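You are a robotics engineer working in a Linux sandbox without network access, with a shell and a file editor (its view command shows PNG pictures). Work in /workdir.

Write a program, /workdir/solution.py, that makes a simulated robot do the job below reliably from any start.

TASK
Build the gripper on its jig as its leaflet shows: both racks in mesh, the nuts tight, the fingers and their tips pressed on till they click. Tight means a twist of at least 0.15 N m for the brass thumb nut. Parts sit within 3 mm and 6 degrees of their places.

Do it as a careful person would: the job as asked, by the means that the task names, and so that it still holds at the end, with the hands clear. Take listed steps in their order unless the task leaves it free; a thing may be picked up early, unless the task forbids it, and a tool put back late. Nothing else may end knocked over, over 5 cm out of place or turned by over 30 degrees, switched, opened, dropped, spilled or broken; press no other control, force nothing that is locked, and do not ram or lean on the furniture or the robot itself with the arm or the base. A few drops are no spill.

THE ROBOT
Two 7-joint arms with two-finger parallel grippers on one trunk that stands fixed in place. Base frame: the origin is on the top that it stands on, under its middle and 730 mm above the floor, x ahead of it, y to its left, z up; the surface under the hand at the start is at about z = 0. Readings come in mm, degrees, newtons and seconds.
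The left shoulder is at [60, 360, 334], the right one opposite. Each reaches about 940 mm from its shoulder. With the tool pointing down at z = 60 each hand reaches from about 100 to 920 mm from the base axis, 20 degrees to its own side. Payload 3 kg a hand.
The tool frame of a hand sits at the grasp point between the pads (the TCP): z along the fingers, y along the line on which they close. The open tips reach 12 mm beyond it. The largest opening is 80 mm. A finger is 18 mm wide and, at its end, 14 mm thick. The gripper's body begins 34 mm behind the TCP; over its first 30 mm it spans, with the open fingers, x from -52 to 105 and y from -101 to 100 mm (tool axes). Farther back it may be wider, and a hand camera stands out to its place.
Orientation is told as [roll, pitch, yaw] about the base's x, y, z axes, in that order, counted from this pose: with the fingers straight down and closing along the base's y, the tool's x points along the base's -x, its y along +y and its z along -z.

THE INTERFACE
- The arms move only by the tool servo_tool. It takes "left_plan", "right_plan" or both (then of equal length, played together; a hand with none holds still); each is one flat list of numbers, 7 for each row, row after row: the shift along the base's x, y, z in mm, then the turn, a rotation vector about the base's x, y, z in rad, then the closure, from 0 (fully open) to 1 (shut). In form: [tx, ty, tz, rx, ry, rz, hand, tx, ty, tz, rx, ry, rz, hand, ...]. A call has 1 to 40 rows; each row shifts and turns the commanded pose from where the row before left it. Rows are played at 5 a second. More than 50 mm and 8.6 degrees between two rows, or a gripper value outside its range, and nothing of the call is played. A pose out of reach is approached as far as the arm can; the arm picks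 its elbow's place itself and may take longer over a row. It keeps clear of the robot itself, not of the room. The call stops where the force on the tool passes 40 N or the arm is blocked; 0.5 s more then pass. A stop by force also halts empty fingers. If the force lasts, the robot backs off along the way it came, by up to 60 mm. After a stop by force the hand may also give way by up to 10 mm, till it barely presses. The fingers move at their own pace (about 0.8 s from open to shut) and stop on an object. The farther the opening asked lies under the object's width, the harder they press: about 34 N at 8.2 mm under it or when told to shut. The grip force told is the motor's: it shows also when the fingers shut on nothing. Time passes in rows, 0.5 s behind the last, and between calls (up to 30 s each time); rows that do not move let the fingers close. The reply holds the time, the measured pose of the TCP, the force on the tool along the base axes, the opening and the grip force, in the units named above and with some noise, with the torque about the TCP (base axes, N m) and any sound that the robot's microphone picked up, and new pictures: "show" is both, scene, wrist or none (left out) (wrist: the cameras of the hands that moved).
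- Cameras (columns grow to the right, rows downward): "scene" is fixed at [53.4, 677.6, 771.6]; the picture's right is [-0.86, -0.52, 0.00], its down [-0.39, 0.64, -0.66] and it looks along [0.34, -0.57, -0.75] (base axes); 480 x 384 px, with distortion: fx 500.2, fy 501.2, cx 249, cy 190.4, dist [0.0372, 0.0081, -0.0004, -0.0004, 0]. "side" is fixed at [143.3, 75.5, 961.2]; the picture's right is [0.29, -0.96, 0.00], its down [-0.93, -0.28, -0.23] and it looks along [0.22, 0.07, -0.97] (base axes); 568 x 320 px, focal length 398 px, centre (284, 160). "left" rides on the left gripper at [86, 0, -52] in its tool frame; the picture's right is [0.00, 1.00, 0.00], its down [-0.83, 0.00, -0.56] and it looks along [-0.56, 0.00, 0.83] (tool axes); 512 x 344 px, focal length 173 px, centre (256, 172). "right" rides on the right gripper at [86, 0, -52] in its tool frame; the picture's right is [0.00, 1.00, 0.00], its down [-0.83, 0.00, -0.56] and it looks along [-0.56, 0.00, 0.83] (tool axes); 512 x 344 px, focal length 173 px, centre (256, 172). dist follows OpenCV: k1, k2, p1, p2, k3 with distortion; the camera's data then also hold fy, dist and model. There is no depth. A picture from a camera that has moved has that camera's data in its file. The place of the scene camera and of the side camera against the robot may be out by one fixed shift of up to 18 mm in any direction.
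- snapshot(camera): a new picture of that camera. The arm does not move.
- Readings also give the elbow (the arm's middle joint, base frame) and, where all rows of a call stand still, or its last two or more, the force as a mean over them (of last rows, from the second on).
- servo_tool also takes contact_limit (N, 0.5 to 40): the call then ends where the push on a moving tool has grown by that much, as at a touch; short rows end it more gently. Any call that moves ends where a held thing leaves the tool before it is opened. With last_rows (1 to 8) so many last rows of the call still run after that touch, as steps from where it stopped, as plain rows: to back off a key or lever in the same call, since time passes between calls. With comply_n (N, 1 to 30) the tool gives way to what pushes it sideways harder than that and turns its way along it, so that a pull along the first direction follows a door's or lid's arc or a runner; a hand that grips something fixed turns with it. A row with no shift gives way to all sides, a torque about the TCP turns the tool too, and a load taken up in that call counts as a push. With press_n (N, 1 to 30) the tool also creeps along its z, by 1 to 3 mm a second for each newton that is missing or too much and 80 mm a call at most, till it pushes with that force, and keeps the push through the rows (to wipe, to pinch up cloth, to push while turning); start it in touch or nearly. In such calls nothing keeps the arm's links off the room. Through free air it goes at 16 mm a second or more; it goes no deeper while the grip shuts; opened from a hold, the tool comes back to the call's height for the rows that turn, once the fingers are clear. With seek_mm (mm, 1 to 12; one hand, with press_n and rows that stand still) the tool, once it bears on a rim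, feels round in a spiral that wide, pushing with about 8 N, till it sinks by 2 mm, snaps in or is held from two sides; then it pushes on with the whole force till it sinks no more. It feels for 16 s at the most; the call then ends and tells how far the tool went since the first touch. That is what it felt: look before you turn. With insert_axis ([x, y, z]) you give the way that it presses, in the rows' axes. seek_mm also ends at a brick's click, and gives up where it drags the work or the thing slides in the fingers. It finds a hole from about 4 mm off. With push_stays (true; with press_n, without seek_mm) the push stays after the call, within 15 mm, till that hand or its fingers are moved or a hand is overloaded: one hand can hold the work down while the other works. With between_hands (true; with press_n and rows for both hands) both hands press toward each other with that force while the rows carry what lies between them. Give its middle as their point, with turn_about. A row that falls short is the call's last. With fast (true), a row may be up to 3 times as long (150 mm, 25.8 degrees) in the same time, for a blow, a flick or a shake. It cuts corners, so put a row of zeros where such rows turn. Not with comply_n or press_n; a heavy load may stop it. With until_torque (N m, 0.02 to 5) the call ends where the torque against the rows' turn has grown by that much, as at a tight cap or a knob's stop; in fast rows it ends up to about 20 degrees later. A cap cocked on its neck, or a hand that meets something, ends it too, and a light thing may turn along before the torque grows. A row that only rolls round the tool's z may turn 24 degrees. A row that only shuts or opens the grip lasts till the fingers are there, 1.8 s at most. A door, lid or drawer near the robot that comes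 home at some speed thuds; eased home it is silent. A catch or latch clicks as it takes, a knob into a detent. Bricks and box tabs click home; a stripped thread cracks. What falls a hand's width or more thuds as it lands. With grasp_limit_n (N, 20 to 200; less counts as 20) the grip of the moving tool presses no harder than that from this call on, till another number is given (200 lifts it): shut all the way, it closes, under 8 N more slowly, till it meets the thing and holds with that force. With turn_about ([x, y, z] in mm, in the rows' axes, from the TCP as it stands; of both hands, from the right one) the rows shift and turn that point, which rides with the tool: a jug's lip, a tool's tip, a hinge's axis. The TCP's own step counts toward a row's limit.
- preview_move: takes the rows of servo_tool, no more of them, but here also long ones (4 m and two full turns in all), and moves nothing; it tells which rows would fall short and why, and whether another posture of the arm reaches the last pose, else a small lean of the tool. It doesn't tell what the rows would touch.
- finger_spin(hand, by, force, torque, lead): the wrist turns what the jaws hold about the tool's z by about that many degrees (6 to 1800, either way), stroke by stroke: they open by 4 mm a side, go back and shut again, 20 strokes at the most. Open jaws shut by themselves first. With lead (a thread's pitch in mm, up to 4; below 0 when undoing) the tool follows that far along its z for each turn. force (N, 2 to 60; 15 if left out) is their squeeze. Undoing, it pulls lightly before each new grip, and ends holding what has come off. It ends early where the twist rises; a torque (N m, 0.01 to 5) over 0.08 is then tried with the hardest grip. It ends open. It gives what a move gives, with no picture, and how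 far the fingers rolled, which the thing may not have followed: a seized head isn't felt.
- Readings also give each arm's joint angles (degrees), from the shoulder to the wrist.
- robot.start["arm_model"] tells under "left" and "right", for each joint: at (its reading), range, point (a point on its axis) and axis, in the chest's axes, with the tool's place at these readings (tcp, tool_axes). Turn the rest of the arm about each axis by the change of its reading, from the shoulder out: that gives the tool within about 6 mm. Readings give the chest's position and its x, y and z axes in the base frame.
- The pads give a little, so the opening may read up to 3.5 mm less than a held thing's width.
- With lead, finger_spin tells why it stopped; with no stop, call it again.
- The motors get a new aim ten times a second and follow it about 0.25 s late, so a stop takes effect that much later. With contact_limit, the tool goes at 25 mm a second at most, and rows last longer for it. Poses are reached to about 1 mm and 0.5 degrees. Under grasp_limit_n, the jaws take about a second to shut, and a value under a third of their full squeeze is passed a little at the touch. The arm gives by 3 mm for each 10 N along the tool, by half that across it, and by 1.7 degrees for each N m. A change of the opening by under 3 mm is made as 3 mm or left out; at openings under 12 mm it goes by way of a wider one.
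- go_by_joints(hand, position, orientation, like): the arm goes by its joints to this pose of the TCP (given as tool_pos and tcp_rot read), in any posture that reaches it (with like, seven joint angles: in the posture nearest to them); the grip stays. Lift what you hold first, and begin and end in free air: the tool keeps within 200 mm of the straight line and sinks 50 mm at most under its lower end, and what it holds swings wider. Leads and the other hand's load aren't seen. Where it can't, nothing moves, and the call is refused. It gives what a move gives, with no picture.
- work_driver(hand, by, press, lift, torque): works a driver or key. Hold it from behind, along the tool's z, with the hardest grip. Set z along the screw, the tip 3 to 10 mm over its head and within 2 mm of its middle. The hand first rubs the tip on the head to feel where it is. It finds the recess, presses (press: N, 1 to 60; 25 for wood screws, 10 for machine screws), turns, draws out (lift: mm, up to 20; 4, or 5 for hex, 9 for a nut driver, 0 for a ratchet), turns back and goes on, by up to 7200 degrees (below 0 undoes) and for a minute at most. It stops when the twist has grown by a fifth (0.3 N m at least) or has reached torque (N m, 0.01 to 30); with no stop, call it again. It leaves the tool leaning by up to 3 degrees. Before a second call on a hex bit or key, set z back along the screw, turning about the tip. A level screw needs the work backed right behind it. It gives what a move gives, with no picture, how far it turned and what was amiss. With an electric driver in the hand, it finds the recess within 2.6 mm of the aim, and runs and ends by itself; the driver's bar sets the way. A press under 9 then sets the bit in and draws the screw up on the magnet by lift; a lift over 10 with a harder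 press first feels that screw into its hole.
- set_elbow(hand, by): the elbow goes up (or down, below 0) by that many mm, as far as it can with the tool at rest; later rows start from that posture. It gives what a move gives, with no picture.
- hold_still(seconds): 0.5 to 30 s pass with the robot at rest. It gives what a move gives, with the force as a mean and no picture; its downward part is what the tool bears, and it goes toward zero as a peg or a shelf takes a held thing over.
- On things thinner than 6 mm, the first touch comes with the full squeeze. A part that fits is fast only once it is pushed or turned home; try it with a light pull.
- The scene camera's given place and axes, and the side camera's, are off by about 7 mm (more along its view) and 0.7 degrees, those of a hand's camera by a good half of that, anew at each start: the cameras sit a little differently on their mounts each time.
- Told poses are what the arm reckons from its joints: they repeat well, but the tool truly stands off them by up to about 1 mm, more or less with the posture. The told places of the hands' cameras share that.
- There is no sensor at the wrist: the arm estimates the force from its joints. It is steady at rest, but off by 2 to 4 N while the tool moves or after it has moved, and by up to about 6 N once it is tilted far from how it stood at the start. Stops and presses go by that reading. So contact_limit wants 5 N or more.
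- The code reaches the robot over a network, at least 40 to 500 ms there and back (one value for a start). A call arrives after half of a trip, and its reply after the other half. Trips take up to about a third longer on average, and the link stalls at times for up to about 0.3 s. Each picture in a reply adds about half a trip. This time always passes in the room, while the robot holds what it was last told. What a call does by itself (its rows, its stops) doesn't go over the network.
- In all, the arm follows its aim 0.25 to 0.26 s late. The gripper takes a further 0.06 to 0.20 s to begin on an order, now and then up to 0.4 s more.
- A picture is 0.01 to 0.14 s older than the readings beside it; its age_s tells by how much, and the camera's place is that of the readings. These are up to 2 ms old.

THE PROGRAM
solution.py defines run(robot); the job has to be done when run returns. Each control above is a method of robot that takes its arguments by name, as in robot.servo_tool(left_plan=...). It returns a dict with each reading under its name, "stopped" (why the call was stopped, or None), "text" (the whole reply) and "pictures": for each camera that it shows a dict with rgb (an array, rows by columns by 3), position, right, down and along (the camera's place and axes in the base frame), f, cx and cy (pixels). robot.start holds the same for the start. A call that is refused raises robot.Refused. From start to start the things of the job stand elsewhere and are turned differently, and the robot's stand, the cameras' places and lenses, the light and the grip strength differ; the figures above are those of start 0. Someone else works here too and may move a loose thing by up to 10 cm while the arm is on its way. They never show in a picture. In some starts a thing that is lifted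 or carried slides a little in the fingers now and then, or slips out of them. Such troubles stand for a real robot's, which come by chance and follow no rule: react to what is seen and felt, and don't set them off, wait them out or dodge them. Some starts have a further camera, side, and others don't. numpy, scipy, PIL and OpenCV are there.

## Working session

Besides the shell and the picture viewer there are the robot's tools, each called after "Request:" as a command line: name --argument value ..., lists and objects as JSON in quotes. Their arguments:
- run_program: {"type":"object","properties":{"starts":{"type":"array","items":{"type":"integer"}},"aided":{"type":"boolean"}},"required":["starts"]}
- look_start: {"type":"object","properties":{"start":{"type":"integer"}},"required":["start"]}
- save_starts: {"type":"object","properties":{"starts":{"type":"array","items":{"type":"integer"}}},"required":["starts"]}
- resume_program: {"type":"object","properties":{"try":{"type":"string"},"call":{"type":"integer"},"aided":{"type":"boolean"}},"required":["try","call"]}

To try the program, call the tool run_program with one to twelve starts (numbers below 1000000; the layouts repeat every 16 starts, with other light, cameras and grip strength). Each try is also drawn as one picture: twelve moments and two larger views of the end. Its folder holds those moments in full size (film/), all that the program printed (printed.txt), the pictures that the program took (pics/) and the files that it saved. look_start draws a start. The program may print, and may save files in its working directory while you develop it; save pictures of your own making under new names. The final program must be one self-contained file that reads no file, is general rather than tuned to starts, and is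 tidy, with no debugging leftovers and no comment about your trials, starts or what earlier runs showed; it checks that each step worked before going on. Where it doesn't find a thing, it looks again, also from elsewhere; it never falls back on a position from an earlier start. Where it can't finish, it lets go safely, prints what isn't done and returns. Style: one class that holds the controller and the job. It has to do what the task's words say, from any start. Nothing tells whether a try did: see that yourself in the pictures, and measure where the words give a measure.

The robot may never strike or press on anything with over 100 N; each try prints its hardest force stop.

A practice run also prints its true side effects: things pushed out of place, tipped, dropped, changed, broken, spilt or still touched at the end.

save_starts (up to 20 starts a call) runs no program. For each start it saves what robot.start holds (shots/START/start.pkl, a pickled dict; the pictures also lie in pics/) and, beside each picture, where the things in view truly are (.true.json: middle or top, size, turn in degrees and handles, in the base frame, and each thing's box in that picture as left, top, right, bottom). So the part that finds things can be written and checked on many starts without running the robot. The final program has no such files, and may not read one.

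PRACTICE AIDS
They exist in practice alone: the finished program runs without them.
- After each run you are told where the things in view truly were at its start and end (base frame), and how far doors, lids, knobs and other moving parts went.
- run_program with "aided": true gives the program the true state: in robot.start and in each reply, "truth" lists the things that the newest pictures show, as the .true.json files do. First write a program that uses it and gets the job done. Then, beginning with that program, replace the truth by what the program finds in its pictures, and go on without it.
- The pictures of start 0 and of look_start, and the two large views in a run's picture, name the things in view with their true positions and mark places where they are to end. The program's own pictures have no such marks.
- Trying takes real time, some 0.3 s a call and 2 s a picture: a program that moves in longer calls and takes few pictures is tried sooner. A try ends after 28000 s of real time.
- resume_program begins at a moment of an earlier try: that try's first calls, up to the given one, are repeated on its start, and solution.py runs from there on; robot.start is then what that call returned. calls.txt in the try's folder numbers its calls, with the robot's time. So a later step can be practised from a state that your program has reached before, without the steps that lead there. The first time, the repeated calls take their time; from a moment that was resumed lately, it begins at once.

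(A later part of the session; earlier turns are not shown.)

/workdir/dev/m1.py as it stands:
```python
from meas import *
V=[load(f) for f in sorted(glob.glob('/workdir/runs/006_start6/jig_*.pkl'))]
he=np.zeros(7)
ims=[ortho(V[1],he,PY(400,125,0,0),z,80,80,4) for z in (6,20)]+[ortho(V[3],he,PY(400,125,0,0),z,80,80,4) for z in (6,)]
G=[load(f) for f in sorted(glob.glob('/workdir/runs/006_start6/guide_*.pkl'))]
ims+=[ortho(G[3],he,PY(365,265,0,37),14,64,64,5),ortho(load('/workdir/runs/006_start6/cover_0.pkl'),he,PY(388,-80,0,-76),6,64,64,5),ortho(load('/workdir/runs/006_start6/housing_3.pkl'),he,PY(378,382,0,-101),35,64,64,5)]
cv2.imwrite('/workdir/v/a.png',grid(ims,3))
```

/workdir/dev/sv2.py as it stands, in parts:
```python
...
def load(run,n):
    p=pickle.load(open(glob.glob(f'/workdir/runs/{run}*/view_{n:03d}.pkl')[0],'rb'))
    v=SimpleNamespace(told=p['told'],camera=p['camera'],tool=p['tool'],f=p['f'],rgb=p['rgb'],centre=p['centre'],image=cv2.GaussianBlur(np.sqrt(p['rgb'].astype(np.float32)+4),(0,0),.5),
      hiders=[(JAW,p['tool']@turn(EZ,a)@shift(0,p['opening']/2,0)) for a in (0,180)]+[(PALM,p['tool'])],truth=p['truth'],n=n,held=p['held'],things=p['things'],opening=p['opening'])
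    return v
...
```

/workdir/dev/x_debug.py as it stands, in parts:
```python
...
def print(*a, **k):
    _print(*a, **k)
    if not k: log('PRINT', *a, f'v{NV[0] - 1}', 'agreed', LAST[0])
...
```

Request:
run_program --starts '[55,61,62,63,64,65]' --aided true

```text
start 55: the program ran to its end; ended at 2075 s after 1318 calls; force stops 0; side effects: none; picture: runs/036_start55/film.png
truly, at the start (base frame, mm): gear motor middle [458.0, 302.0, 32.0], turned -159.0 degrees; motor housing middle [444.0, 392.0, 18.0], turned -14.0 degrees; rack guide middle [148.0, 37.0, 7.0], turned 71.0 degrees; brass pinion middle [136.0, 222.0, 12.0], turned -44.0 degrees; slotted cover middle [432.0, 5.0, 15.0], turned -90.0 degrees; toothed rack middle [265.0, 407.0, 16.0], turned 158.0 degrees; toothed rack middle [168.0, -112.0, 16.0], turned -153.0 degrees; brass thumb nut middle [365.0, 389.0, 8.0], turned 31.0 degrees; gripper finger middle [199.0, 231.0, 6.0], turned -177.0 degrees; rubber fingertip middle [106.0, 160.0, 8.0], turned 9.0 degrees; brass thumb nut middle [452.0, 116.0, 8.0], turned 21.0 degrees; gripper finger middle [349.0, 70.0, 6.0], turned 67.0 degrees; rubber fingertip middle [331.0, 318.0, 8.0], turned -172.0 degrees; gripper leaflet middle [596.0, 175.0, 133.0], turned -90.0 degrees; idler wheel middle [437.0, -230.0, 6.0], turned -90.0 degrees
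truly, at the end (base frame, mm): gear motor middle [347.0, 175.0, 52.0], turned 178.0 degrees; motor housing middle [347.0, 175.0, 44.0], turned -90.0 degrees; rack guide middle [347.0, 175.0, 68.0], turned -90.0 degrees; brass pinion middle [347.0, 175.0, 77.0], turned 15.0 degrees; slotted cover middle [346.0, 174.0, 78.0], turned -90.0 degrees; toothed rack middle [333.0, 190.0, 81.0], turned -89.0 degrees; toothed rack middle [360.0, 159.0, 81.0], turned 90.0 degrees; brass thumb nut middle [314.0, 175.0, 89.0], turned -127.0 degrees; gripper finger middle [350.0, 138.0, 115.0], turned 91.0 degrees; rubber fingertip middle [350.0, 206.0, 141.0], turned 90.0 degrees; brass thumb nut middle [380.0, 175.0, 89.0], turned 75.0 degrees; gripper finger middle [343.0, 211.0, 115.0], turned -89.0 degrees; rubber fingertip middle [342.0, 143.0, 141.0], turned -89.0 degrees; turntable base middle [357.0, -495.0, 48.0], turned -90.0 degrees; turntable leaflet middle [596.0, -495.0, 133.0], turned -90.0 degrees; ball post middle [293.0, -680.0, 30.0], turned -90.0 degrees
truly, parts that move: top grey drawer unit drawer slides from 0 (shut) to 455 (open) mm: 0 at the start, 0 to 0 on the way, 0 at the end
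Trying again: a guide is not where it was.
Trying again: the guide slipped out of the fingers.
Trying again: the guide slipped out of the fingers.
Trying again: a nut is not where it was.
The gripper is built.

start 61: the program ran to its end; ended at 2239 s after 1453 calls; force stops 4, the hardest at 61 N; side effects: none; picture: runs/036_start61/film.png
truly, at the start (base frame, mm): gear motor middle [568.0, 496.0, 32.0], turned -167.0 degrees; motor housing middle [486.0, 458.0, 18.0], turned 73.0 degrees; rack guide middle [287.0, 336.0, 7.0], turned 31.0 degrees; brass pinion middle [194.0, 234.0, 12.0], turned 133.0 degrees; slotted cover middle [402.0, 33.0, 3.0], turned -72.0 degrees; toothed rack middle [452.0, 354.0, 16.0], turned 95.0 degrees; toothed rack middle [210.0, 113.0, 16.0], turned 68.0 degrees; brass thumb nut middle [490.0, 185.0, 8.0], turned 95.0 degrees; gripper finger middle [306.0, -35.0, 6.0], turned -101.0 degrees; rubber fingertip middle [288.0, 240.0, 8.0], turned 14.0 degrees; brass thumb nut middle [216.0, 47.0, 8.0], turned -12.0 degrees; gripper finger middle [293.0, 161.0, 6.0], turned -28.0 degrees; rubber fingertip middle [136.0, 65.0, 8.0], turned 58.0 degrees; gripper leaflet middle [646.0, 225.0, 133.0], turned -90.0 degrees; idler wheel middle [487.0, -180.0, 6.0], turned -90.0 degrees; motor bridge middle [367.0, -165.0, 5.0], turned -90.0 degrees
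truly, at the end (base frame, mm): gear motor middle [397.0, 224.0, 52.0], turned -5.0 degrees; motor housing middle [396.0, 225.0, 43.0], turned 90.0 degrees; rack guide middle [397.0, 225.0, 68.0], turned 91.0 degrees; brass pinion middle [397.0, 224.0, 77.0], turned 136.0 degrees; slotted cover middle [396.0, 225.0, 78.0], turned -89.0 degrees; toothed rack middle [383.0, 243.0, 81.0], turned -90.0 degrees; toothed rack middle [411.0, 203.0, 81.0], turned 90.0 degrees; brass thumb nut middle [430.0, 225.0, 89.0], turned -170.0 degrees; gripper finger middle [393.0, 263.0, 115.0], turned -90.0 degrees; rubber fingertip middle [266.0, 97.0, 8.0], turned 168.0 degrees; brass thumb nut middle [364.0, 225.0, 89.0], turned 135.0 degrees; gripper finger middle [254.0, 161.0, 31.0], turned 178.0 degrees; rubber fingertip middle [250.0, 155.0, 57.0], turned -1.0 degrees; ball post middle [343.0, -630.0, 30.0], turned -90.0 degrees; marker peg middle [291.0, -630.0, 28.0], turned -90.0 degrees; turntable base middle [407.0, -445.0, 48.0], turned -90.0 degrees
Trying again: the tip lies otherwise than thought.
Trying again: the first tip doesn't sit in its place.
Trying again: the arm was stopped on its way.
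Trying again: the arm was stopped on its way.
Trying again: the arm was stopped on its way.
Trying again: a tip is not where it was.
Trying again: the tip has slid in the fingers.
Trying again: the fingers met something over the tip.
Trying again: the tip has slid in the fingers.
Not done: the first tip isn't fitted; the second tip isn't fitted.

start 62: the program ran to its end; ended at 1583 s after 1035 calls; force stops 0; side effects: none; picture: runs/036_start62/film.png
truly, at the start (base frame, mm): gear motor middle [489.0, 117.0, 32.0], turned 174.0 degrees; motor housing middle [467.0, 249.0, 18.0], turned -113.0 degrees; rack guide middle [202.0, 278.0, 7.0], turned -152.0 degrees; brass pinion middle [341.0, 261.0, 12.0], turned -5.0 degrees; slotted cover middle [482.0, -45.0, 15.0], turned -90.0 degrees; toothed rack middle [310.0, 420.0, 16.0], turned 93.0 degrees; toothed rack middle [375.0, -3.0, 16.0], turned 13.0 degrees; brass thumb nut middle [365.0, 347.0, 8.0], turned 53.0 degrees; gripper finger middle [124.0, 59.0, 6.0], turned -104.0 degrees; rubber fingertip middle [187.0, 114.0, 8.0], turned 138.0 degrees; brass thumb nut middle [315.0, 116.0, 8.0], turned 5.0 degrees; gripper finger middle [286.0, -17.0, 6.0], turned -57.0 degrees; rubber fingertip middle [293.0, 59.0, 8.0], turned -18.0 degrees; gripper leaflet middle [646.0, 125.0, 133.0], turned -90.0 degrees
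truly, at the end (base frame, mm): gear motor middle [397.0, 125.0, 52.0], turned -179.0 degrees; motor housing middle [396.0, 125.0, 43.0], turned -90.0 degrees; rack guide middle [397.0, 125.0, 68.0], turned -90.0 degrees; brass pinion middle [397.0, 124.0, 77.0], turned 47.0 degrees; slotted cover middle [396.0, 125.0, 78.0], turned -89.0 degrees; toothed rack middle [410.0, 108.0, 81.0], turned 90.0 degrees; toothed rack middle [383.0, 140.0, 81.0], turned -89.0 degrees; brass thumb nut middle [430.0, 125.0, 89.0], turned -6.0 degrees; gripper finger middle [401.0, 88.0, 115.0], turned 90.0 degrees; rubber fingertip middle [393.0, 92.0, 141.0], turned -90.0 degrees; brass thumb nut middle [364.0, 125.0, 89.0], turned 112.0 degrees; gripper finger middle [391.0, 161.0, 116.0], turned -89.0 degrees; rubber fingertip middle [398.0, 156.0, 142.0], turned 91.0 degrees; turntable base middle [407.0, -545.0, 48.0], turned -90.0 degrees; black knurled nut middle [257.0, -540.0, 8.0], turned -90.0 degrees; drive roller middle [257.0, -485.0, 7.0], turned -90.0 degrees
truly, parts that move: top grey drawer unit drawer slides from 0 (shut) to 455 (open) mm: 0 at the start, 0 to 0 on the way, 0 at the end
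Trying again: the finger slipped out of the fingers.
The gripper is built.

start 63: the program ran to its end; ended at 1921 s after 1142 calls; force stops 0; side effects: none; picture: runs/036_start63/film.png
truly, at the start (base frame, mm): gear motor middle [257.0, 70.0, 32.0], turned -174.0 degrees; motor housing middle [475.0, 407.0, 18.0], turned 135.0 degrees; rack guide middle [310.0, 421.0, 7.0], turned 64.0 degrees; brass pinion middle [268.0, 243.0, 12.0], turned -4.0 degrees; slotted cover middle [482.0, 5.0, 15.0], turned -90.0 degrees; toothed rack middle [347.0, 315.0, 16.0], turned -8.0 degrees; toothed rack middle [271.0, 194.0, 16.0], turned 152.0 degrees; brass thumb nut middle [427.0, 280.0, 8.0], turned 136.0 degrees; gripper finger middle [242.0, 127.0, 6.0], turned 161.0 degrees; rubber fingertip middle [147.0, 0.0, 8.0], turned 103.0 degrees; brass thumb nut middle [512.0, 141.0, 8.0], turned 163.0 degrees; gripper finger middle [361.0, 21.0, 6.0], turned 107.0 degrees; rubber fingertip middle [241.0, -16.0, 8.0], turned -19.0 degrees; gripper leaflet middle [646.0, 175.0, 133.0], turned -90.0 degrees; idler wheel middle [487.0, -230.0, 6.0], turned -90.0 degrees; motor bridge middle [367.0, -215.0, 5.0], turned -90.0 degrees
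truly, at the end (base frame, mm): gear motor middle [397.0, 175.0, 52.0], turned -140.0 degrees; motor housing middle [396.0, 174.0, 44.0], turned 90.0 degrees; rack guide middle [396.0, 175.0, 68.0], turned 90.0 degrees; brass pinion middle [397.0, 175.0, 77.0], turned -15.0 degrees; slotted cover middle [396.0, 176.0, 78.0], turned -90.0 degrees; toothed rack middle [410.0, 159.0, 81.0], turned 90.0 degrees; toothed rack middle [382.0, 191.0, 81.0], turned -90.0 degrees; brass thumb nut middle [455.0, 34.0, 10.0], turned 90.0 degrees; gripper finger middle [242.0, 127.0, 6.0], turned 161.0 degrees; rubber fingertip middle [147.0, 0.0, 8.0], turned 103.0 degrees; brass thumb nut middle [364.0, 175.0, 89.0], turned -81.0 degrees; gripper finger middle [361.0, 21.0, 6.0], turned 107.0 degrees; rubber fingertip middle [241.0, -16.0, 8.0], turned -19.0 degrees; turntable base middle [407.0, -495.0, 48.0], turned -90.0 degrees; black knurled nut middle [257.0, -545.0, 8.0], turned -90.0 degrees; black knurled nut middle [257.0, -490.0, 8.0], turned -90.0 degrees
Trying again: a pinion is not where it was.
Trying again: no place to set the pinion down.
Trying again: a nut is not where it was.
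Trying again: a nut is not where it was.
Trying again: the fingers met something over the nut.
Trying again: a nut is not where it was.
Trying again: a nut is not where it was.
Trying again: the fingers met something over the nut.
Trying again: the fingers met something over the nut.
Trying again: the fingers met something over the nut.
Trying again: the fingers met something over the nut.
Trying again: the fingers met something over the nut.
Trying again: the fingers met something over the nut.
Trying again: the fingers met something over the nut.
Trying again: the fingers met something over the nut.
Trying again: the fingers met something over the nut.
Trying again: the fingers met something over the nut.
Trying again: the fingers met something over the nut.
Trying again: the fingers met something over the nut.
Trying again: the fingers met something over the nut.
Not done: the second nut isn't fitted; the first finger isn't fitted; the second finger isn't fitted; the first tip isn't fitted; the second tip isn't fitted.

start 64: the program ran to its end; ended at 1480 s after 954 calls; force stops 0; side effects: none; picture: runs/036_start64/film.png
truly, at the start (base frame, mm): gear motor middle [509.0, 129.0, 32.0], turned 24.0 degrees; motor housing middle [273.0, 350.0, 18.0], turned -82.0 degrees; rack guide middle [162.0, 117.0, 7.0], turned -133.0 degrees; brass pinion middle [270.0, 248.0, 12.0], turned -47.0 degrees; slotted cover middle [482.0, 5.0, 15.0], turned -90.0 degrees; toothed rack middle [516.0, 220.0, 16.0], turned -78.0 degrees; toothed rack middle [373.0, 314.0, 16.0], turned -1.0 degrees; brass thumb nut middle [362.0, -5.0, 8.0], turned 179.0 degrees; gripper finger middle [297.0, 68.0, 6.0], turned 14.0 degrees; rubber fingertip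 middle [370.0, -58.0, 8.0], turned -63.0 degrees; brass thumb nut middle [314.0, -14.0, 8.0], turned 165.0 degrees; gripper finger middle [399.0, 55.0, 6.0], turned -86.0 degrees; rubber fingertip middle [300.0, 161.0, 8.0], turned -19.0 degrees; gripper leaflet middle [646.0, 175.0, 133.0], turned -90.0 degrees; idler wheel middle [487.0, -230.0, 6.0], turned -90.0 degrees
truly, at the end (base frame, mm): gear motor middle [396.0, 175.0, 52.0], turned 158.0 degrees; motor housing middle [396.0, 174.0, 44.0], turned 90.0 degrees; rack guide middle [396.0, 175.0, 68.0], turned 90.0 degrees; brass pinion middle [396.0, 176.0, 77.0], turned 128.0 degrees; slotted cover middle [396.0, 175.0, 78.0], turned -90.0 degrees; toothed rack middle [409.0, 161.0, 81.0], turned 90.0 degrees; toothed rack middle [383.0, 191.0, 81.0], turned -89.0 degrees; brass thumb nut middle [364.0, 175.0, 89.0], turned -82.0 degrees; gripper finger middle [400.0, 140.0, 115.0], turned 90.0 degrees; rubber fingertip middle [401.0, 207.0, 141.0], turned 90.0 degrees; brass thumb nut middle [430.0, 175.0, 89.0], turned -131.0 degrees; gripper finger middle [393.0, 211.0, 115.0], turned -89.0 degrees; rubber fingertip middle [392.0, 145.0, 141.0], turned -90.0 degrees; turntable base middle [407.0, -495.0, 48.0], turned -90.0 degrees; black knurled nut middle [257.0, -545.0, 8.0], turned -90.0 degrees; black knurled nut middle [257.0, -490.0, 8.0], turned -90.0 degrees
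Trying again: a pinion is not where it was.
The gripper is built.

start 65: the program ran to its end; ended at 1911 s after 1130 calls; force stops 0; side effects: none; picture: runs/036_start65/film.png
truly, at the start (base frame, mm): gear motor middle [503.0, 241.0, 32.0], turned 110.0 degrees; motor housing middle [275.0, 130.0, 18.0], turned -159.0 degrees; rack guide middle [301.0, 281.0, 7.0], turned -103.0 degrees; brass pinion middle [503.0, 58.0, 12.0], turned -168.0 degrees; slotted cover middle [482.0, -45.0, 15.0], turned -90.0 degrees; toothed rack middle [133.0, 195.0, 16.0], turned -145.0 degrees; toothed rack middle [226.0, -133.0, 16.0], turned -17.0 degrees; brass thumb nut middle [222.0, 389.0, 8.0], turned 88.0 degrees; gripper finger middle [171.0, -56.0, 6.0], turned 1.0 degrees; rubber fingertip middle [180.0, 134.0, 8.0], turned -145.0 degrees; brass thumb nut middle [171.0, 14.0, 8.0], turned 180.0 degrees; gripper finger middle [264.0, 3.0, 6.0], turned 31.0 degrees; rubber fingertip middle [114.0, 88.0, 8.0], turned 132.0 degrees; gripper leaflet middle [642.0, 118.0, 133.0], turned -92.0 degrees; idler wheel middle [487.0, -280.0, 6.0], turned -90.0 degrees
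truly, at the end (base frame, mm): gear motor middle [397.0, 125.0, 52.0], turned -41.0 degrees; motor housing middle [396.0, 125.0, 44.0], turned 90.0 degrees; rack guide middle [397.0, 125.0, 68.0], turned -89.0 degrees; brass pinion middle [397.0, 124.0, 77.0], turned -93.0 degrees; slotted cover middle [396.0, 125.0, 78.0], turned 91.0 degrees; toothed rack middle [383.0, 139.0, 81.0], turned -89.0 degrees; toothed rack middle [411.0, 108.0, 81.0], turned 90.0 degrees; brass thumb nut middle [430.0, 125.0, 89.0], turned -95.0 degrees; gripper finger middle [401.0, 88.0, 115.0], turned 90.0 degrees; rubber fingertip middle [393.0, 92.0, 141.0], turned -90.0 degrees; brass thumb nut middle [364.0, 125.0, 89.0], turned -127.0 degrees; gripper finger middle [390.0, 160.0, 116.0], turned -90.0 degrees; rubber fingertip middle [397.0, 155.0, 142.0], turned 90.0 degrees; turntable base middle [407.0, -545.0, 48.0], turned -90.0 degrees; black knurled nut middle [257.0, -540.0, 8.0], turned -90.0 degrees; drive roller middle [257.0, -485.0, 7.0], turned -90.0 degrees
Trying again: the pinion has slid in the fingers.
Trying again: the nut has slid in the fingers.
The gripper is built.
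```

```bash
cd /workdir; L=runs/036_start61/log.txt; n=$(grep -n "DONE second nut" $L | cut -d: -f1); tail -n +$n $L | grep -v "preview" | cut -c1-210 | head -130
```

```text
DONE second nut #635 t=930.5 cpu=44
  refit finger v84 [-0.2 -1.5 -0.7  0.   0.  -0.1] 0.7 est-true [-0.2  0.5 -0.8] yaw 152.3/-28.0 tilt 101.9/103
  take True 1  lean 25.0 w 17.3 spot [array([225., 172.])] #655
  set_down [241. 144.  48.] #662
  refit finger v86 [-1.7  1.6  0.   0.   0.   1.7] 0.7 est-true [-1.2  1.5 -0.3] yaw 151.7/-28.0 tilt 101.9/103
  take True 1  lean 20.0 w 16.9 spot [array([252.,  69.])] #678
  set_down [237.  79.  73.] #685
  refit finger v88 [-0.9  0.4 -1.   0.   0.   2.5] 0.8 est-true [-0.1  1.6 -1. ] yaw -87.5/92.0 tilt 0.0/0
  take True 1  lean 0.0 w 18.1 spot [] #701
  held v90 [-0.4  0.5 -0.6 -0.3  0.   0.2] 0.53 0.27 est-true [-0.8  1.8  0.2] yaw -89.9/90.0 tilt 0.6/0
  assembly [-0.1 -0.   0.1  0.  -0.7  0.1] seat [ 0.2 -0.5  0.  -0.1 -0.8 -0. ] 0.59
    sink (18, 3) False at [-0.1  0.3 18.1  0.2  0.1  0. ]
  held v91 [ 0.2 -0.3  0.1  0.1  0.1 -0. ] 0.6 0.3 est-true [-0.3  1.8 -0.8] yaw -89.9/90.0 tilt 1.3/1
  assembly [ 0.1  0.   0.3  0.  -0.7  0.1] seat [ 0.1  0.2  0.  -0.   0.   0.1] 0.6
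    sink (10, 1.2) False at [ 0.2 -0.2  9.4  0.1 -0.  -0.1]
    sink (3, 2.5) False at [-0.1 -0.1  3.6  0.1  0.1 -0.1]
    sink (-3.5, 1.2) True at [-0.2 -0.1  1.9  0.1  0.1 -0.1]
   #718 28 z 128.2 F [-6.4, -4.8, 27.5] w 18.1 | heard: snap
    push (28,) at [-2.5  0.4  0.4  0.6  0.3  0. ]
  assembly [-0.   0.4  0.2  0.1 -0.6  0.1] seat [ 0.4  2.1  0.1 -0.3 -3.1 -0. ] 0.57
  confirm True v92 [ 0.4 -0.1  0.1 -0.3 -0.4 -0.3] 0.76 est-true [-0.4  2.9 -1.1] yaw -90.2/91.0 tilt 4.5/4
DONE first finger #721 t=1045.1 cpu=55
  refit finger v94 [ 0.5  0.9  0.4 -0.   0.  -0.3] 0.66 est-true [-0.1  3.  -0.3] yaw 79.2/-100.0 tilt 101.9/103
  take True 1  lean 34.0 w 16.9 spot [array([373.,  71.])] #737
  set_down [366.  46.  64.] #743
  refit finger v96 [-0.7  0.6 -0.9  0.  -0.  -0.9] 0.75 est-true [-0.3  0.9 -0.9] yaw 29.1/-150.0 tilt 0.0/0
  take True 1  lean 0.0 w 18.1 spot [] #755
  held v98 [-0.7  0.2 -0.7  0.  -0.1 -0. ] 0.69 0.36 est-true [-0.3  1.5  0. ] yaw 90.0/-90.0 tilt 1.2/1
  assembly [-0.4 -0.7  1.2 -0.1 -0.6  0.1] seat [ 0.6  0.5 -0.  -0.  -1.6 -0. ] 0.56
    sink (18, 3) False at [-0.7  0.  17.3  0.1 -0.2 -0.2]
  held v99 [-0.1 -0.2  0.1  0.1 -0.1 -0.1] 0.73 0.41 est-true [-0.2  1.4 -0.2] yaw 90.0/-90.0 tilt 2.9/3
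  assembly [-0.1 -0.5  1.1 -0.1 -0.7  0.1] seat [-0.4  0.4  0.1 -0.   0.8 -0.1] 0.41
    sink (10, 1.2) False at [ 0.3 -0.1 10.5  0.1  0.2  0. ]
    sink (3, 2.5) False at [-0.2  0.3  3.2  0.1  0.2  0. ]
    sink (-3.5, 1.2) True at [0.7 0.4 1.9 0.1 0.1 0. ]
   #773 28 z 127.8 F [-1.1, -4.0, 27.9] w 18.1 | heard: snap
    push (28,) at [ 2.4 -2.1 -0.3  0.3 -0.4  0.1]
  assembly [-0.5 -0.7  0.3 -0.1 -0.4  0.1] seat [ 0.5  2.6 -0.1 -0.3  2.6  0.5] 0.77
  confirm True v100 [-0.4  0.1 -0.1 -0.5  0.5  0.4] 0.82 est-true [-0.5  2.8 -2.1] yaw 90.9/-90.0 tilt 1.6/1
DONE second finger #776 t=1133.2 cpu=64
    shade 0.00825453005455045
    shade 0.0
    shade 0.0
    shade 0.0
  study tip v105 est-true [-0.6  1.5  0.7] yaw 7.8/58.0 tilt 90.0/90
  refit tip v107 [-0.3 -0.4  0.6  0.  -0.  -0.3] 0.8 est-true [-0.9  1.1  1.4] yaw 42.9/58.0 tilt 90.0/90
PRINT Trying again: the tip lies otherwise than thought. v107 agreed 0.8
  refit tip v109 [-0.2 -0.   0.4  0.  -0.   0.8] 0.78 est-true [-1.1  1.   1.8] yaw 56.1/58.0 tilt 90.0/90
  take True 1  lean 37.0 w 23.6 spot [array([242., 158.])] #816
  set_down [218.  57.  51.] #827
  refit tip v111 [-0.4 -0.8 -0.6  0.  -0.  -0.2] 0.7 est-true [-0.  -0.3 -1.1] yaw 46.9/-90.0 tilt 90.0/90
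  take True 1  lean 30.0 w 23.8 spot [] #844
  held v113 [ 0.2  0.2  0.3 -0.2 -0.   0.1] 0.61 0.3 est-true [-0.4  0.8 -0.7] yaw -90.1/-90.0 tilt 3.2/3
  assembly [-0.1  1.1  1.6  0.1 -0.3 -0.1] seat [-0.  -3.6 -0.1  0.   0.4  0.3] 0.72
    sink (22, 3) False at [ 0.8 -3.4 21.8  0.3 -0.1 -0. ]
  held v114 [-0.2 -0.  -0.3 -0.1  0.   0.1] 0.51 0.28 est-true [ 0.2  1.5 -0.9] yaw -90.3/-90.0 tilt 3.2/3
  assembly [-0.2  1.   1.5  0.1 -0.3 -0.1] seat [-0.1 -0.3  0.1 -0.1  0.  -0. ] 0.73
    sink (14, 1.2) False at [-0.  -0.3 16.   0.   0.  -0.1]
    sink (3, 2.5) True at [-0.4 -0.2 15.6 -0.   0.2  0.1]
   #862 8 3 z 145.2 F [-0.4, 0.7, 4.0] w 24.5 | the right tool went since the first touch: [0.9, -0.3, -6.9]
    push (8,) at [-0.1  1.3  5.  -0.2  0.9 -1.1]
   #863 28 z 141.2 F [-6.0, -3.4, 27.5] w 24.5 | heard: snap
    push (28,) at [-0.9  1.4  1.1 -0.1  1.6 -0.1]
  assembly [-0.1  0.9  1.3  0.  -0.3  0.1] seat [-0.1  2.  -0.   0.1 -0.2  0.2] 0.72
  assembly [-0.4  0.6  0.9 -0.  -0.1  0.4] seat [ 0.  -0.2  0.2 -0.1 -0.3 -0.2] 0.63
  assembly [-0.3  0.6  0.3  0.1 -0.3  0.3] seat [-0.1  0.3  0.3 -0.2 -0.5  0.1] 0.63
  assembly [-0.1  0.5  0.7  0.2 -0.4  0.3] seat [-0.3  0.   0.1 -0.   0.8  0.1] 0.6
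  confirm False v118 [-0.6 -0.4  2.5  0.3  1.  -1.1] 0.65 est-true [-0.3  1.1  0.1] yaw -90.7/-90.0 tilt 2.3/4
PRINT Trying again: the first tip doesn't sit in its place. v118 agreed 0.65
  refit tip v120 [-0.2 -0.6 -0.1 -0.  -0.   0.7] 0.66 est-true [-0.4  0.4  0.1] yaw -90.0/-90.0 tilt 2.3/4
   #893 z 163.0 F [-0.1, 1.1, -0.4] w 24.7 | heard: pop
  take True 1  lean 2.0 w 24.7 spot [] #893
  held v122 [ 0.1 -0.1  0.2  0.1 -0.  -0. ] 0.55 0.28 est-true [-0.4  1.   0.1] yaw -89.8/-90.0 tilt 3.5/5
  assembly [ 0.  -0.1 -0.2  0.  -0.8 -0. ] seat [-0.3  4.  -0.6  0.3 -2.3 -0.1] 0.44
    sink (22, 3) False at [ 0.5 -1.1 21.2 -0.3 -0.2 -0.3]
  held v123 [-0.1 -0.1 -0.1  0.1 -0.  -0.1] 0.33 0.22 est-true [-0.4  0.5 -0.1] yaw -90.3/-90.0 tilt 5.8/7
  assembly [ 0.1 -0.1 -0.2  0.1 -0.8 -0.1] seat [-0.2  3.  -0.   0.1  2.  -0.2] 0.41
    sink (14, 1.2) False at [-0.4  0.4 15.4  0.2 -0.2  0. ]
    sink (3, 2.5) True at [-0.6  0.7 14.8  0.1 -0.2  0. ]
   #910 8 3 z 158.9 F [-2.2, 0.9, 8.6] w 24.7 | the right tool went since the first touch: [0.5, 1.3, -0.2]
    push (8,) at [-2.   1.1 14.5  0.3  0.1 -0.8]
  held v125 [ 0.  -0.   0.1 -0.   0.   0. ] 0.6 0.27 est-true [-0.3  1.  -0.1] yaw -89.8/-90.0 tilt 3.6/5
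  assembly [-0.  -0.5  0.3 -0.1 -0.8 -0. ] seat [ 0.2 -0.4  0.  -0.  -0.5  0.1] 0.43
    sink (22, 3) False at [ 1.8  1.8 22.  -0.1 -0.1  0.8]
  held v126 [-0.1  0.1 -0.1  0.1  0.  -0.1] 0.43 0.3 est-true [0.1 0.7 0.8] yaw -89.2/-89.0 tilt 4.4/6
  assembly [-0.1 -0.4  0.4  0.  -0.8  0. ] seat [0.7 1.5 0.  0.  1.4 0.1] 0.35
    sink (14, 1.2) False at [-0.2  1.  15.   0.1  0.1 -0.2]
    sink (3, 2.5) True at [-0.7  1.1 14.8 -0.   0.1 -0.3]
   #926 8 3 z 159.7 F [0.2, 2.0, 10.5] w 24.7 | the right tool went since the first touch: [-0.8, -2.4, 0.3]
    push (8,) at [ 2.   0.4 14.5  0.5 -0.1  0.2]
   #929 z 63.1 F [1.0, -0.9, 2.6] w 24.7 | stopped in row 14: the force on the tool passed its limit at 45 N (the readings are from after the stop)
PRINT Trying again: the arm was stopped on its way. v126 agreed 0.35
   #933 z 63.0 F [0.7, -0.8, 3.1] w 24.7 | stopped in row 4: the force on the tool passed its limit at 61 N (the readings are from after the stop)
PRINT Trying again: the arm was stopped on its way. v126 agreed 0.35
   #937 z 58.5 F [-0.1, -0.5, 1.9] w 25.1 | stopped in row 5: the force on the tool passed its limit at 46 N (the readings are from after the stop)
PRINT Trying again: the arm was stopped on its way. v126 agreed 0.35
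   #942 z 55.9 F [0.0, 0.2, 3.1] w 25.1 | stopped in row 2: the force on the tool passed its limit at 45 N (the readings are from after the stop)
  set_down [247. 152.  86.] #945
    shade 0.0
    shade 0.01212878863091193
    shade 0.0
    shade 1.4355625258636344e-05
  study tip v131 est-true [0.2 1.3 1.1] yaw 80.4/14.0 tilt 90.0/90
  refit tip v133 [-0.8  0.4 -0.4  0.  -0.   0.6] 0.74 est-true [-0.6  1.6  0.7] yaw 67.2/14.0 tilt 90.0/90
  take True 1  lean 7.0 w 23.6 spot [array([308.,  66.])] #982
  set_down [321.  72.  49.] #989
  lose tip [248. 153.   0.] from jig [-149.  -73.]
PRINT Trying again: a tip is not where it was. v134 agreed 0.11
  rest tumbled tip [367. 235.  73.] [0.2 0.4 0.9] 0.29
  rest on assembly, missing ['tip'] v143
find_again missing ['tip'] v151 #1058
  refit tip v153 [ 0.6  1.2  0.3  0.9 -1.7 -0.3] 0.89 est-true [1.  1.7 0.2] yaw 28.4/-150.0 tilt 88.1/90
  take True 0  lean 28.0 w 23.6 spot [] #1073
  held v155 [-0.2 -0.2 -0.2  0.  -0.  -0. ] 0.57 0.32 est-true [ 0.2 -1.   2.3] yaw -90.2/-90.0 tilt 2.9/4
  assembly [ 1.4 -0.1  0.1  0.2 -0.6  0.1] seat [ 1.3  2.  -0.1  0.   3.9 -0. ] 0.86
    sink (22, 3) False at [ 0.4 -0.1 21.9 -0.2  0.2  0. ]
  held v156 [ 0. -0.  0. -0. -0.  0.] 0.55 0.42 est-true [-0.1 -1.   2.5] yaw -90.0/-90.0 tilt 1.3/1
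  assembly [ 1.3 -0.1 -0.1  0.2 -0.6  0. ] seat [ 0. -0.  0. -0.  0.  0.] 0.91
    sink (14, 1.2) False at [ 0.1 -0.2 14.3  0.2 -0.2  0.1]
    sink (3, 2.5) False at [ 0.3  0.   2.4  0.2 -0.2  0.1]
    sink (-3.5, 1.2) False at [ 0.7  0.1 -3.7  0.3 -0.2  0. ]
  held v158 [ 0.2  0.1  0.3 -0.  -0.   0. ] 0.6 0.5 est-true [-0.5 -0.7  2.4] yaw -90.1/-90.0 tilt 1.2/1
  assembly [ 1.3 -0.1  0.6  0.2 -0.6  0.1] seat [-1.   0.6  0.   0.  -2.2 -0.1] 0.89
    sink (22, 3) False at [-0.5  0.3 22.6 -0.2 -0.2 -0. ]
  held v159 [-0.1 -0.2 -0.2  0.1 -0.  -0. ] 0.59 0.57 est-true [ 0.1 -0.6  2.1] yaw -90.0/-90.0 tilt 1.1/2
  assembly [ 1.2 -0.3  0.4  0.1 -0.6 -0. ] seat [-1.4 -0.4  0.  -0.1 -4.5 -0. ] 0.93
    sink (14, 1.2) False at [ 0.5  0.4 14.3 -0.1  0.2 -0.2]
    sink (3, 2.5) False at [ 0.7 -0.3  2.5 -0.1  0.2 -0.2]
    sink (-3.5, 1.2) False at [ 0.7 -0.3 -3.1 -0.1  0.2 -0.2]
  set_down [400. 394.  49.] #1116
```

```bash
cd /workdir; L=runs/036_start63/log.txt; grep -n -B6 -A6 "no place" $L | cut -c1-200;  n=$(grep -n "DONE first nut" $L | cut -d: -f1); tail -n +$n $L | grep -v "preview" | cut -c1-200 | head -50
```

```text
168-   #338 preview right hand would fall short: row 1 (row 1: the arm would meet the robot's body; short by 26.0 mm and 0.0 degre
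169-   #339 preview right hand would fall short: row 1 (row 1: the arm would meet the robot's body; short by 26.0 mm and 0.0 degre
170-   #340 preview right hand would fall short: row 1, 2, 3, 4, 5, 6, 8 (row 1: the arm would meet the robot's body; short by 26.
171-   #341 preview right hand would fall short: row 1, 2, 3, 4, 5, 6, 8 (row 1: the arm would meet the robot's body; short by 26.
172-   #342 preview right hand would fall short: row 1, 7, 8 (row 1: the arm would meet the robot's body; short by 26.0 mm and 0.0
173-   #343 preview right hand would fall short: row 1, 7, 8 (row 1: the arm would meet the robot's body; short by 26.0 mm and 0.0
174:PRINT Trying again: no place to set the pinion down. v50 agreed 0.81
175-   #344 z 32.7 F [1.1, -0.8, -1.1] w 12.7 | right hand out of reach, approached as far as the arm can: row 1 (row 1: the arm would meet the robot's body; short by 10.0 mm and 0.0 degrees)
176-   #346 preview right hand would fall short: row 2, 3, 4, 5, 6, 7, 8 (row 2: the arm would meet the other arm; short by 10.0 m
177-   #347 preview right hand would fall short: row 2, 3, 4, 5, 6, 7, 8, 9, 10, 11 (row 2: the arm would meet the robot's body; s
178-  set_down [285. 261.  54.] #353
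179-  refit pinion v52 [ 0.9 -0.3 -0.7  0.  -0.   0. ] 0.8 est-true [-0.7  0.3 -0.7] yaw 180.0/-144.0 tilt 0.0/0
180-  take True 1  lean 0.0 w 12.7 spot [] #368
DONE first nut #846 t=1388.8 cpu=87
  refit nut v126 [ 1.7  0.1 -0.8  0.  -0.   0. ] 0.89 est-true [ 2.2  0.1 -1.8] yaw 15.0/136.0 tilt 0.0/0
  take True 0  lean 22.0 w 19.0 spot [array([463.,  23.])] #862
  set_down [464.  20.  61.] #868
  lose nut [464.  24.   0.] from jig [  66. -150.]
PRINT Trying again: a nut is not where it was. v127 agreed 0.19
  rest tumbled nut [464.  33.  11.] [-0.3  0.9 -0. ] 0.61
  lose nut [453.  33.   9.] from jig [  55. -141.]
  rest nut none v135
  rest tumbled nut [367. 174. 105.] [ 0.1 -0.  -1. ] 0.3
  rest on assembly, missing ['nut'] v140
  rest tumbled nut [464.  33.  11.] [-0.1 -1.  -0. ] 0.63
  rest nut [455.  33.  17.] [ 0.  0. -1.] est-true [ 0.4 -0.7 -1.4] yaw -165.0/90.0 tilt 180.0/90 v152
find_again missing [] v152 #949
  refit nut v154 [-0.5  0.4  0.7  0.  -0.  -0. ] 0.44 est-true [-0.1 -0.3 -0.7] yaw -165.0/90.0 tilt 180.0/90
PRINT Trying again: the fingers met something over the nut. v154 agreed 0.44
find_again missing [] v154 #964
  refit nut v156 [-1.   0.3  0.2 -0.   0.  -0. ] 0.43 est-true [-1.1  0.  -0.5] yaw -165.0/90.0 tilt 180.0/90
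PRINT Trying again: the fingers met something over the nut. v156 agreed 0.43
  refit nut v158 [-0.7  0.1  0.3  0.   0.  -0. ] 0.44 est-true [-1.9  0.2 -0.2] yaw -165.0/90.0 tilt 180.0/90
PRINT Trying again: the fingers met something over the nut. v158 agreed 0.44
  refit nut v160 [-0.2 -0.2  0.4  0.   0.  -0. ] 0.38 est-true [-2.  -0.   0.2] yaw -165.0/90.0 tilt 180.0/90
PRINT Trying again: the fingers met something over the nut. v160 agreed 0.38
  refit nut v162 [ 1.6 -1.1  0.2 -0.   0.   0. ] 0.42 est-true [-0.4 -1.2  0.4] yaw -165.0/90.0 tilt 180.0/90
PRINT Trying again: the fingers met something over the nut. v162 agreed 0.42
  refit nut v164 [-0.2  0.1  0.2 -0.   0.   0. ] 0.44 est-true [-0.6 -1.   0.6] yaw -165.0/90.0 tilt 180.0/90
PRINT Trying again: the fingers met something over the nut. v164 agreed 0.44
  refit nut v166 [ 0.2 -0.4 -0.1 -0.   0.   0. ] 0.38 est-true [-0.4 -1.4  0.5] yaw -165.0/90.0 tilt 180.0/90
PRINT Trying again: the fingers met something over the nut. v166 agreed 0.38
  refit nut v168 [ 0.2  0.2  0.  -0.   0.   0. ] 0.42 est-true [-0.2 -1.2  0.5] yaw -165.0/90.0 tilt 180.0/90
PRINT Trying again: the fingers met something over the nut. v168 agreed 0.42
  refit nut v170 [ 0.7 -0.6 -0.3 -0.   0.   0. ] 0.41 est-true [ 0.5 -1.7  0.2] yaw -165.0/90.0 tilt 180.0/90
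PRINT Trying again: the fingers met something over the nut. v170 agreed 0.41
  refit nut v172 [-0.1  0.7 -0.2  0.   0.  -0. ] 0.44 est-true [ 0.4 -1.1 -0. ] yaw -165.0/90.0 tilt 180.0/90
PRINT Trying again: the fingers met something over the nut. v172 agreed 0.44
  refit nut v174 [-0.6 -0.2  0.8  0.   0.  -0. ] 0.45 est-true [-0.2 -1.3  0.8] yaw -165.0/90.0 tilt 180.0/90
PRINT Trying again: the fingers met something over the nut. v174 agreed 0.45
  refit nut v176 [-1.4  0.5 -0.1 -0.   0.   0. ] 0.4 est-true [-1.5 -0.8  0.7] yaw -165.0/90.0 tilt 180.0/90
PRINT Trying again: the fingers met something over the nut. v176 agreed 0.4
  refit nut v178 [ 0.3  1.7 -0.7 -0.   0.   0. ] 0.4 est-true [-1.2  1.   0. ] yaw -165.0/90.0 tilt 180.0/90
PRINT Trying again: the fingers met something over the nut. v178 agreed 0.4
PRINT Not done: the second nut isn't fitted; the first finger isn't fitted; the second finger isn't fitted; the first tip isn't fitted; the second tip isn't fitted. v178 agreed 0.4
```

```bash
cd /workdir/dev; grep -n calibrate ../runs/036_*/log.txt | cut -c1-170; cat u5.py u6.py; python - <<'EOF'
import pickle, numpy as np, cv2
ims=[pickle.load(open(f'/workdir/runs/036_start63/view_{n:03d}.pkl','rb'))['rgb'] for n in (127,128,133,154)]
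im=np.vstack([np.hstack(ims[:2]),np.hstack(ims[2:])]); cv2.imwrite('/workdir/v/a.png',cv2.resize(im[...,::-1],None,fx=1.3,fy=1.3))
EOF
```

```text
../runs/036_start55/log.txt:1:calibrate left [ 0.2  3.1 -0.3 -0.   0.2  0.2] jig [346.1 174.2   0.3  -0.    0.1  -0.2]
../runs/036_start55/log.txt:3:calibrate right [-3.1  2.7 -0.1  0.1 -0.3 -0.1] jig [346.8 174.5  -0.1  -0.    0.1  -0. ]
../runs/036_start61/log.txt:1:calibrate left [-0.5 -0.2 -0.1 -0.1 -0.2  0.1] jig [397.3 226.5  -0.7   0.2   0.1  -0.1]
../runs/036_start61/log.txt:29:calibrate right [ 0.9  1.  -2.3  0.2  0.2 -0.2] jig [396.7 226.1  -0.7   0.    0.2  -0.1]
../runs/036_start62/log.txt:1:calibrate left [-1.2  0.7 -0.5  0.3 -0.1  0.3] jig [397.3 124.7  -0.3   0.1   0.    0.1]
../runs/036_start62/log.txt:29:calibrate right [ 0.1 -1.4  1.3  0.2 -0.6  0. ] jig [398.2 124.3   0.1  -0.1   0.   -0.1]
../runs/036_start63/log.txt:1:calibrate left [-0.4 -1.8 -8.7  0.8 -0.2 -0.1] jig [398.3 174.3  -1.    0.1   0.5   0.1]
../runs/036_start63/log.txt:45:calibrate right [-3.5  1.4  2.9 -0.2 -0.1 -0.1] jig [397.1 175.1  -1.2  -0.2   0.5   0.1]
../runs/036_start64/log.txt:1:calibrate left [-4.2 -3.1  0.3  0.2  0.1 -0.1] jig [397.1 175.6  -0.7  -0.1  -0.    0.1]
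../runs/036_start64/log.txt:16:calibrate right [ 0.6 -2.1  2.9 -0.  -0.2  0.2] jig [396.1 175.6  -0.2  -0.1   0.    0.2]
../runs/036_start65/log.txt:1:calibrate left [-4.2  3.1  3.   0.1  0.2 -0.5] jig [396.3 126.1   0.4  -0.    0.    0. ]
../runs/036_start65/log.txt:33:calibrate right [-2.  -0.6  1.2  0.   0.1  0.2] jig [396.  124.6   0.6  -0.1   0.1  -0.3]
from sv2 import *
import sys
np.set_printoptions(precision=1,suppress=True,linewidth=200)
for n in sys.argv[2:]:
    v=load(sys.argv[1],int(n)); print(n,'tool',v.tool[:3,3],'z',v.tool[:3,2].round(2).tolist(),'x',v.tool[:3,0].round(2).tolist())
    if os.environ.get('T'):
        for t in v.truth: print('   T',t['name'],t['centre'],t.get('yaw'),t.get('tilt'))
        for k,p,b in v.things: print('   E',k,p[:3,3],p[:3,2].round(1),b)
from sv2 import *
import sys
ims=[]
for a in sys.argv[1:]:
    run,n,kind,half=a.split(':'); v=load(run,int(n))
    T=[t for t in v.truth if kind in t['name']]
    t=min(T,key=lambda t:np.linalg.norm(np.array(t['centre'])-v.tool[:3,3]))
    im=overlay(v,[],np.array(t['centre']),float(half),500); cv2.putText(im,f"{run[-2:]} v{n} tilt {t['tilt']}",(5,20),0,.7,(255,255,255),2); ims.append(im)
cv2.imwrite('../v/a.png',grid(ims,3))
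```

View /workdir/v/a.png

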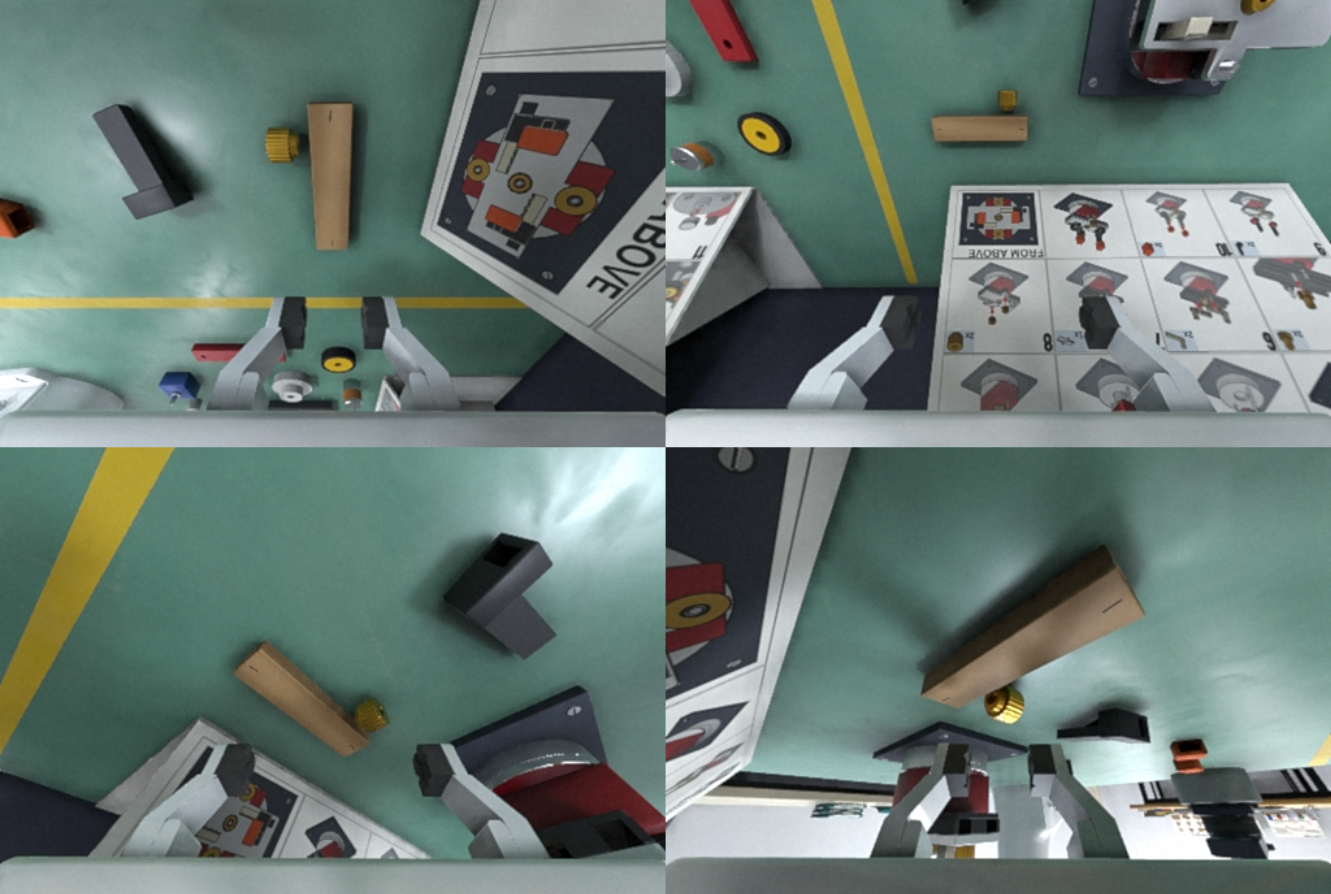

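```bash
cd /workdir/dev; cat sv2.py | head -20; cat > /tmp/m.py <<'EOF'
from sv2 import *
v=load('036_start63',127)
for u in [(308,103),(353,103),(347,248),(314,248)]:
    px=np.array(u)/1.3
    ray=v.camera[:3,:3]@np.r_[(px-v.centre)/v.f,1]; e=v.camera[:3,3]
    print((e+ray*(11.5-e[2])/ray[2]).round(1))
EOF
PYTHONPATH=. python /tmp/m.py; grep -h -o "slotted cover middle \[[^]]*15.0\], turned [-0-9.]*" ../runs/*/printed.txt | sort | uniq -c | head; python - <<'EOF'
import json,glob
for s in range(16):
    T={}
    for f in glob.glob(f'/workdir/shots/{s}/**/*.true.json',recursive=True):
        d=json.load(open(f)); d=d['things'] if isinstance(d,dict) and 'things' in d else d
        for t in d:
            if 'cover' in t['name'] or 'block' in t['name'] or 'jig' in t['name'] : T[t['name']]=(t.get('centre'),t.get('yaw'),t.get('size'))
    print(s,T)
EOF
```

```text
# sv2.py RUN n[:half] ...   crops of dumped views round the TCP with the program's overlay
from lab import *
KB={'jig':JIG,'motor':MOTOR,'housing':HOUSING,'guide':GUIDE,'pinion':PINION,'rack':RACK,'cover':COVER,'nut':NUT,'finger':FINGER,'tip':TIP}
def load(run,n):
    p=pickle.load(open(glob.glob(f'/workdir/runs/{run}*/view_{n:03d}.pkl')[0],'rb'))
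    v=SimpleNamespace(told=p['told'],camera=p['camera'],tool=p['tool'],f=p['f'],rgb=p['rgb'],centre=p['centre'],image=cv2.GaussianBlur(np.sqrt(p['rgb'].astype(np.float32)+4),(0,0),.5),
      hiders=[(JAW,p['tool']@turn(EZ,a)@shift(0,p['opening']/2,0)) for a in (0,180)]+[(PALM,p['tool'])],truth=p['truth'],n=n,held=p['held'],things=p['things'],opening=p['opening'])
    return v
if __name__=='__main__':
  ims=[]; plain=os.environ.get('PLAIN')
  for a in sys.argv[2:]:
    n,*h=a.split(':'); v=load(sys.argv[1],int(n)); half=float(h[0]) if h else 60; dz=float(h[1]) if len(h)>1 else 25
    items=[] if plain else ([(KB[v.held[0]],v.tool@v.held[1])] if v.held else [])+[(KB[k],p) for k,p,b in v.things if k in os.environ.get("K","").split(",")]
    if half==0: im=cv2.resize(np.ascontiguousarray(v.rgb[...,::-1]),(500,336)); im=cv2.copyMakeBorder(im,82,82,0,0,0)
    else: im=overlay(v,items,apply(v.tool,(0,0,dz)),half,500)
    cv2.putText(im,str(n),(5,20),0,.7,(255,255,255),2); ims.append(im)
  cv2.imwrite('../v/a.png',grid(ims,3))
0 {'slotted cover': ([482.0, 5.0, 15.0], -90.0, [116.0, 82.0, 6.0])}
1 {'slotted cover': ([482.0, -45.0, 15.0], -90.0, [116.0, 82.0, 6.0])}
2 {'slotted cover': ([482.0, -95.0, 15.0], -90.0, [116.0, 82.0, 6.0])}
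3 {'slotted cover': ([482.0, -45.0, 15.0], -90.0, [116.0, 82.0, 6.0])}
4 {'slotted cover': ([432.0, -95.0, 15.0], -90.0, [116.0, 82.0, 6.0])}
5 {'slotted cover': ([482.0, -45.0, 15.0], -90.0, [116.0, 82.0, 6.0])}
6 {'slotted cover': ([388.0, -80.0, 3.0], -76.0, [116.0, 82.0, 6.0])}
7 {'slotted cover': ([432.0, 5.0, 15.0], -90.0, [116.0, 82.0, 6.0])}
8 {'slotted cover': ([482.0, -45.0, 15.0], -90.0, [116.0, 82.0, 6.0])}
9 {'slotted cover': ([409.0, 111.0, 3.0], -67.0, [116.0, 82.0, 6.0])}
10 {'slotted cover': ([400.0, -47.0, 3.0], -88.0, [116.0, 82.0, 6.0])}
11 {'slotted cover': ([432.0, -95.0, 15.0], -90.0, [116.0, 82.0, 6.0])}
12 {'slotted cover': ([433.0, -132.0, 15.0], -90.0, [116.0, 82.0, 6.0])}
13 {'slotted cover': ([402.0, 33.0, 3.0], -72.0, [116.0, 82.0, 6.0])}
14 {'slotted cover': ([482.0, -45.0, 15.0], -90.0, [116.0, 82.0, 6.0])}
15 {'slotted cover': ([482.0, 5.0, 15.0], -90.0, [116.0, 82.0, 6.0])}Traceback (most recent call last):
  File "/tmp/m.py", line 1, in <module>
    from sv2 import *
  File "/workdir/dev/sv2.py", line 2, in <module>
    from lab import *
  File "/workdir/dev/lab.py", line 2, in <module>
    from mont import grid
  File "/workdir/dev/mont.py", line 1, in <module>
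    import cv2, numpy as np, sys, pickle
ModuleNotFoundError: No module named 'cv2'
```

```bash
cd /workdir/dev; echo $PYTHONPATH; cp /tmp/m.py m1.py; python m1.py
```

```text
[471.2  53.8  11.5]
[494.8  53.6  11.5]
[494.4 -44.6  11.5]
[469.1 -44.5  11.5]
```

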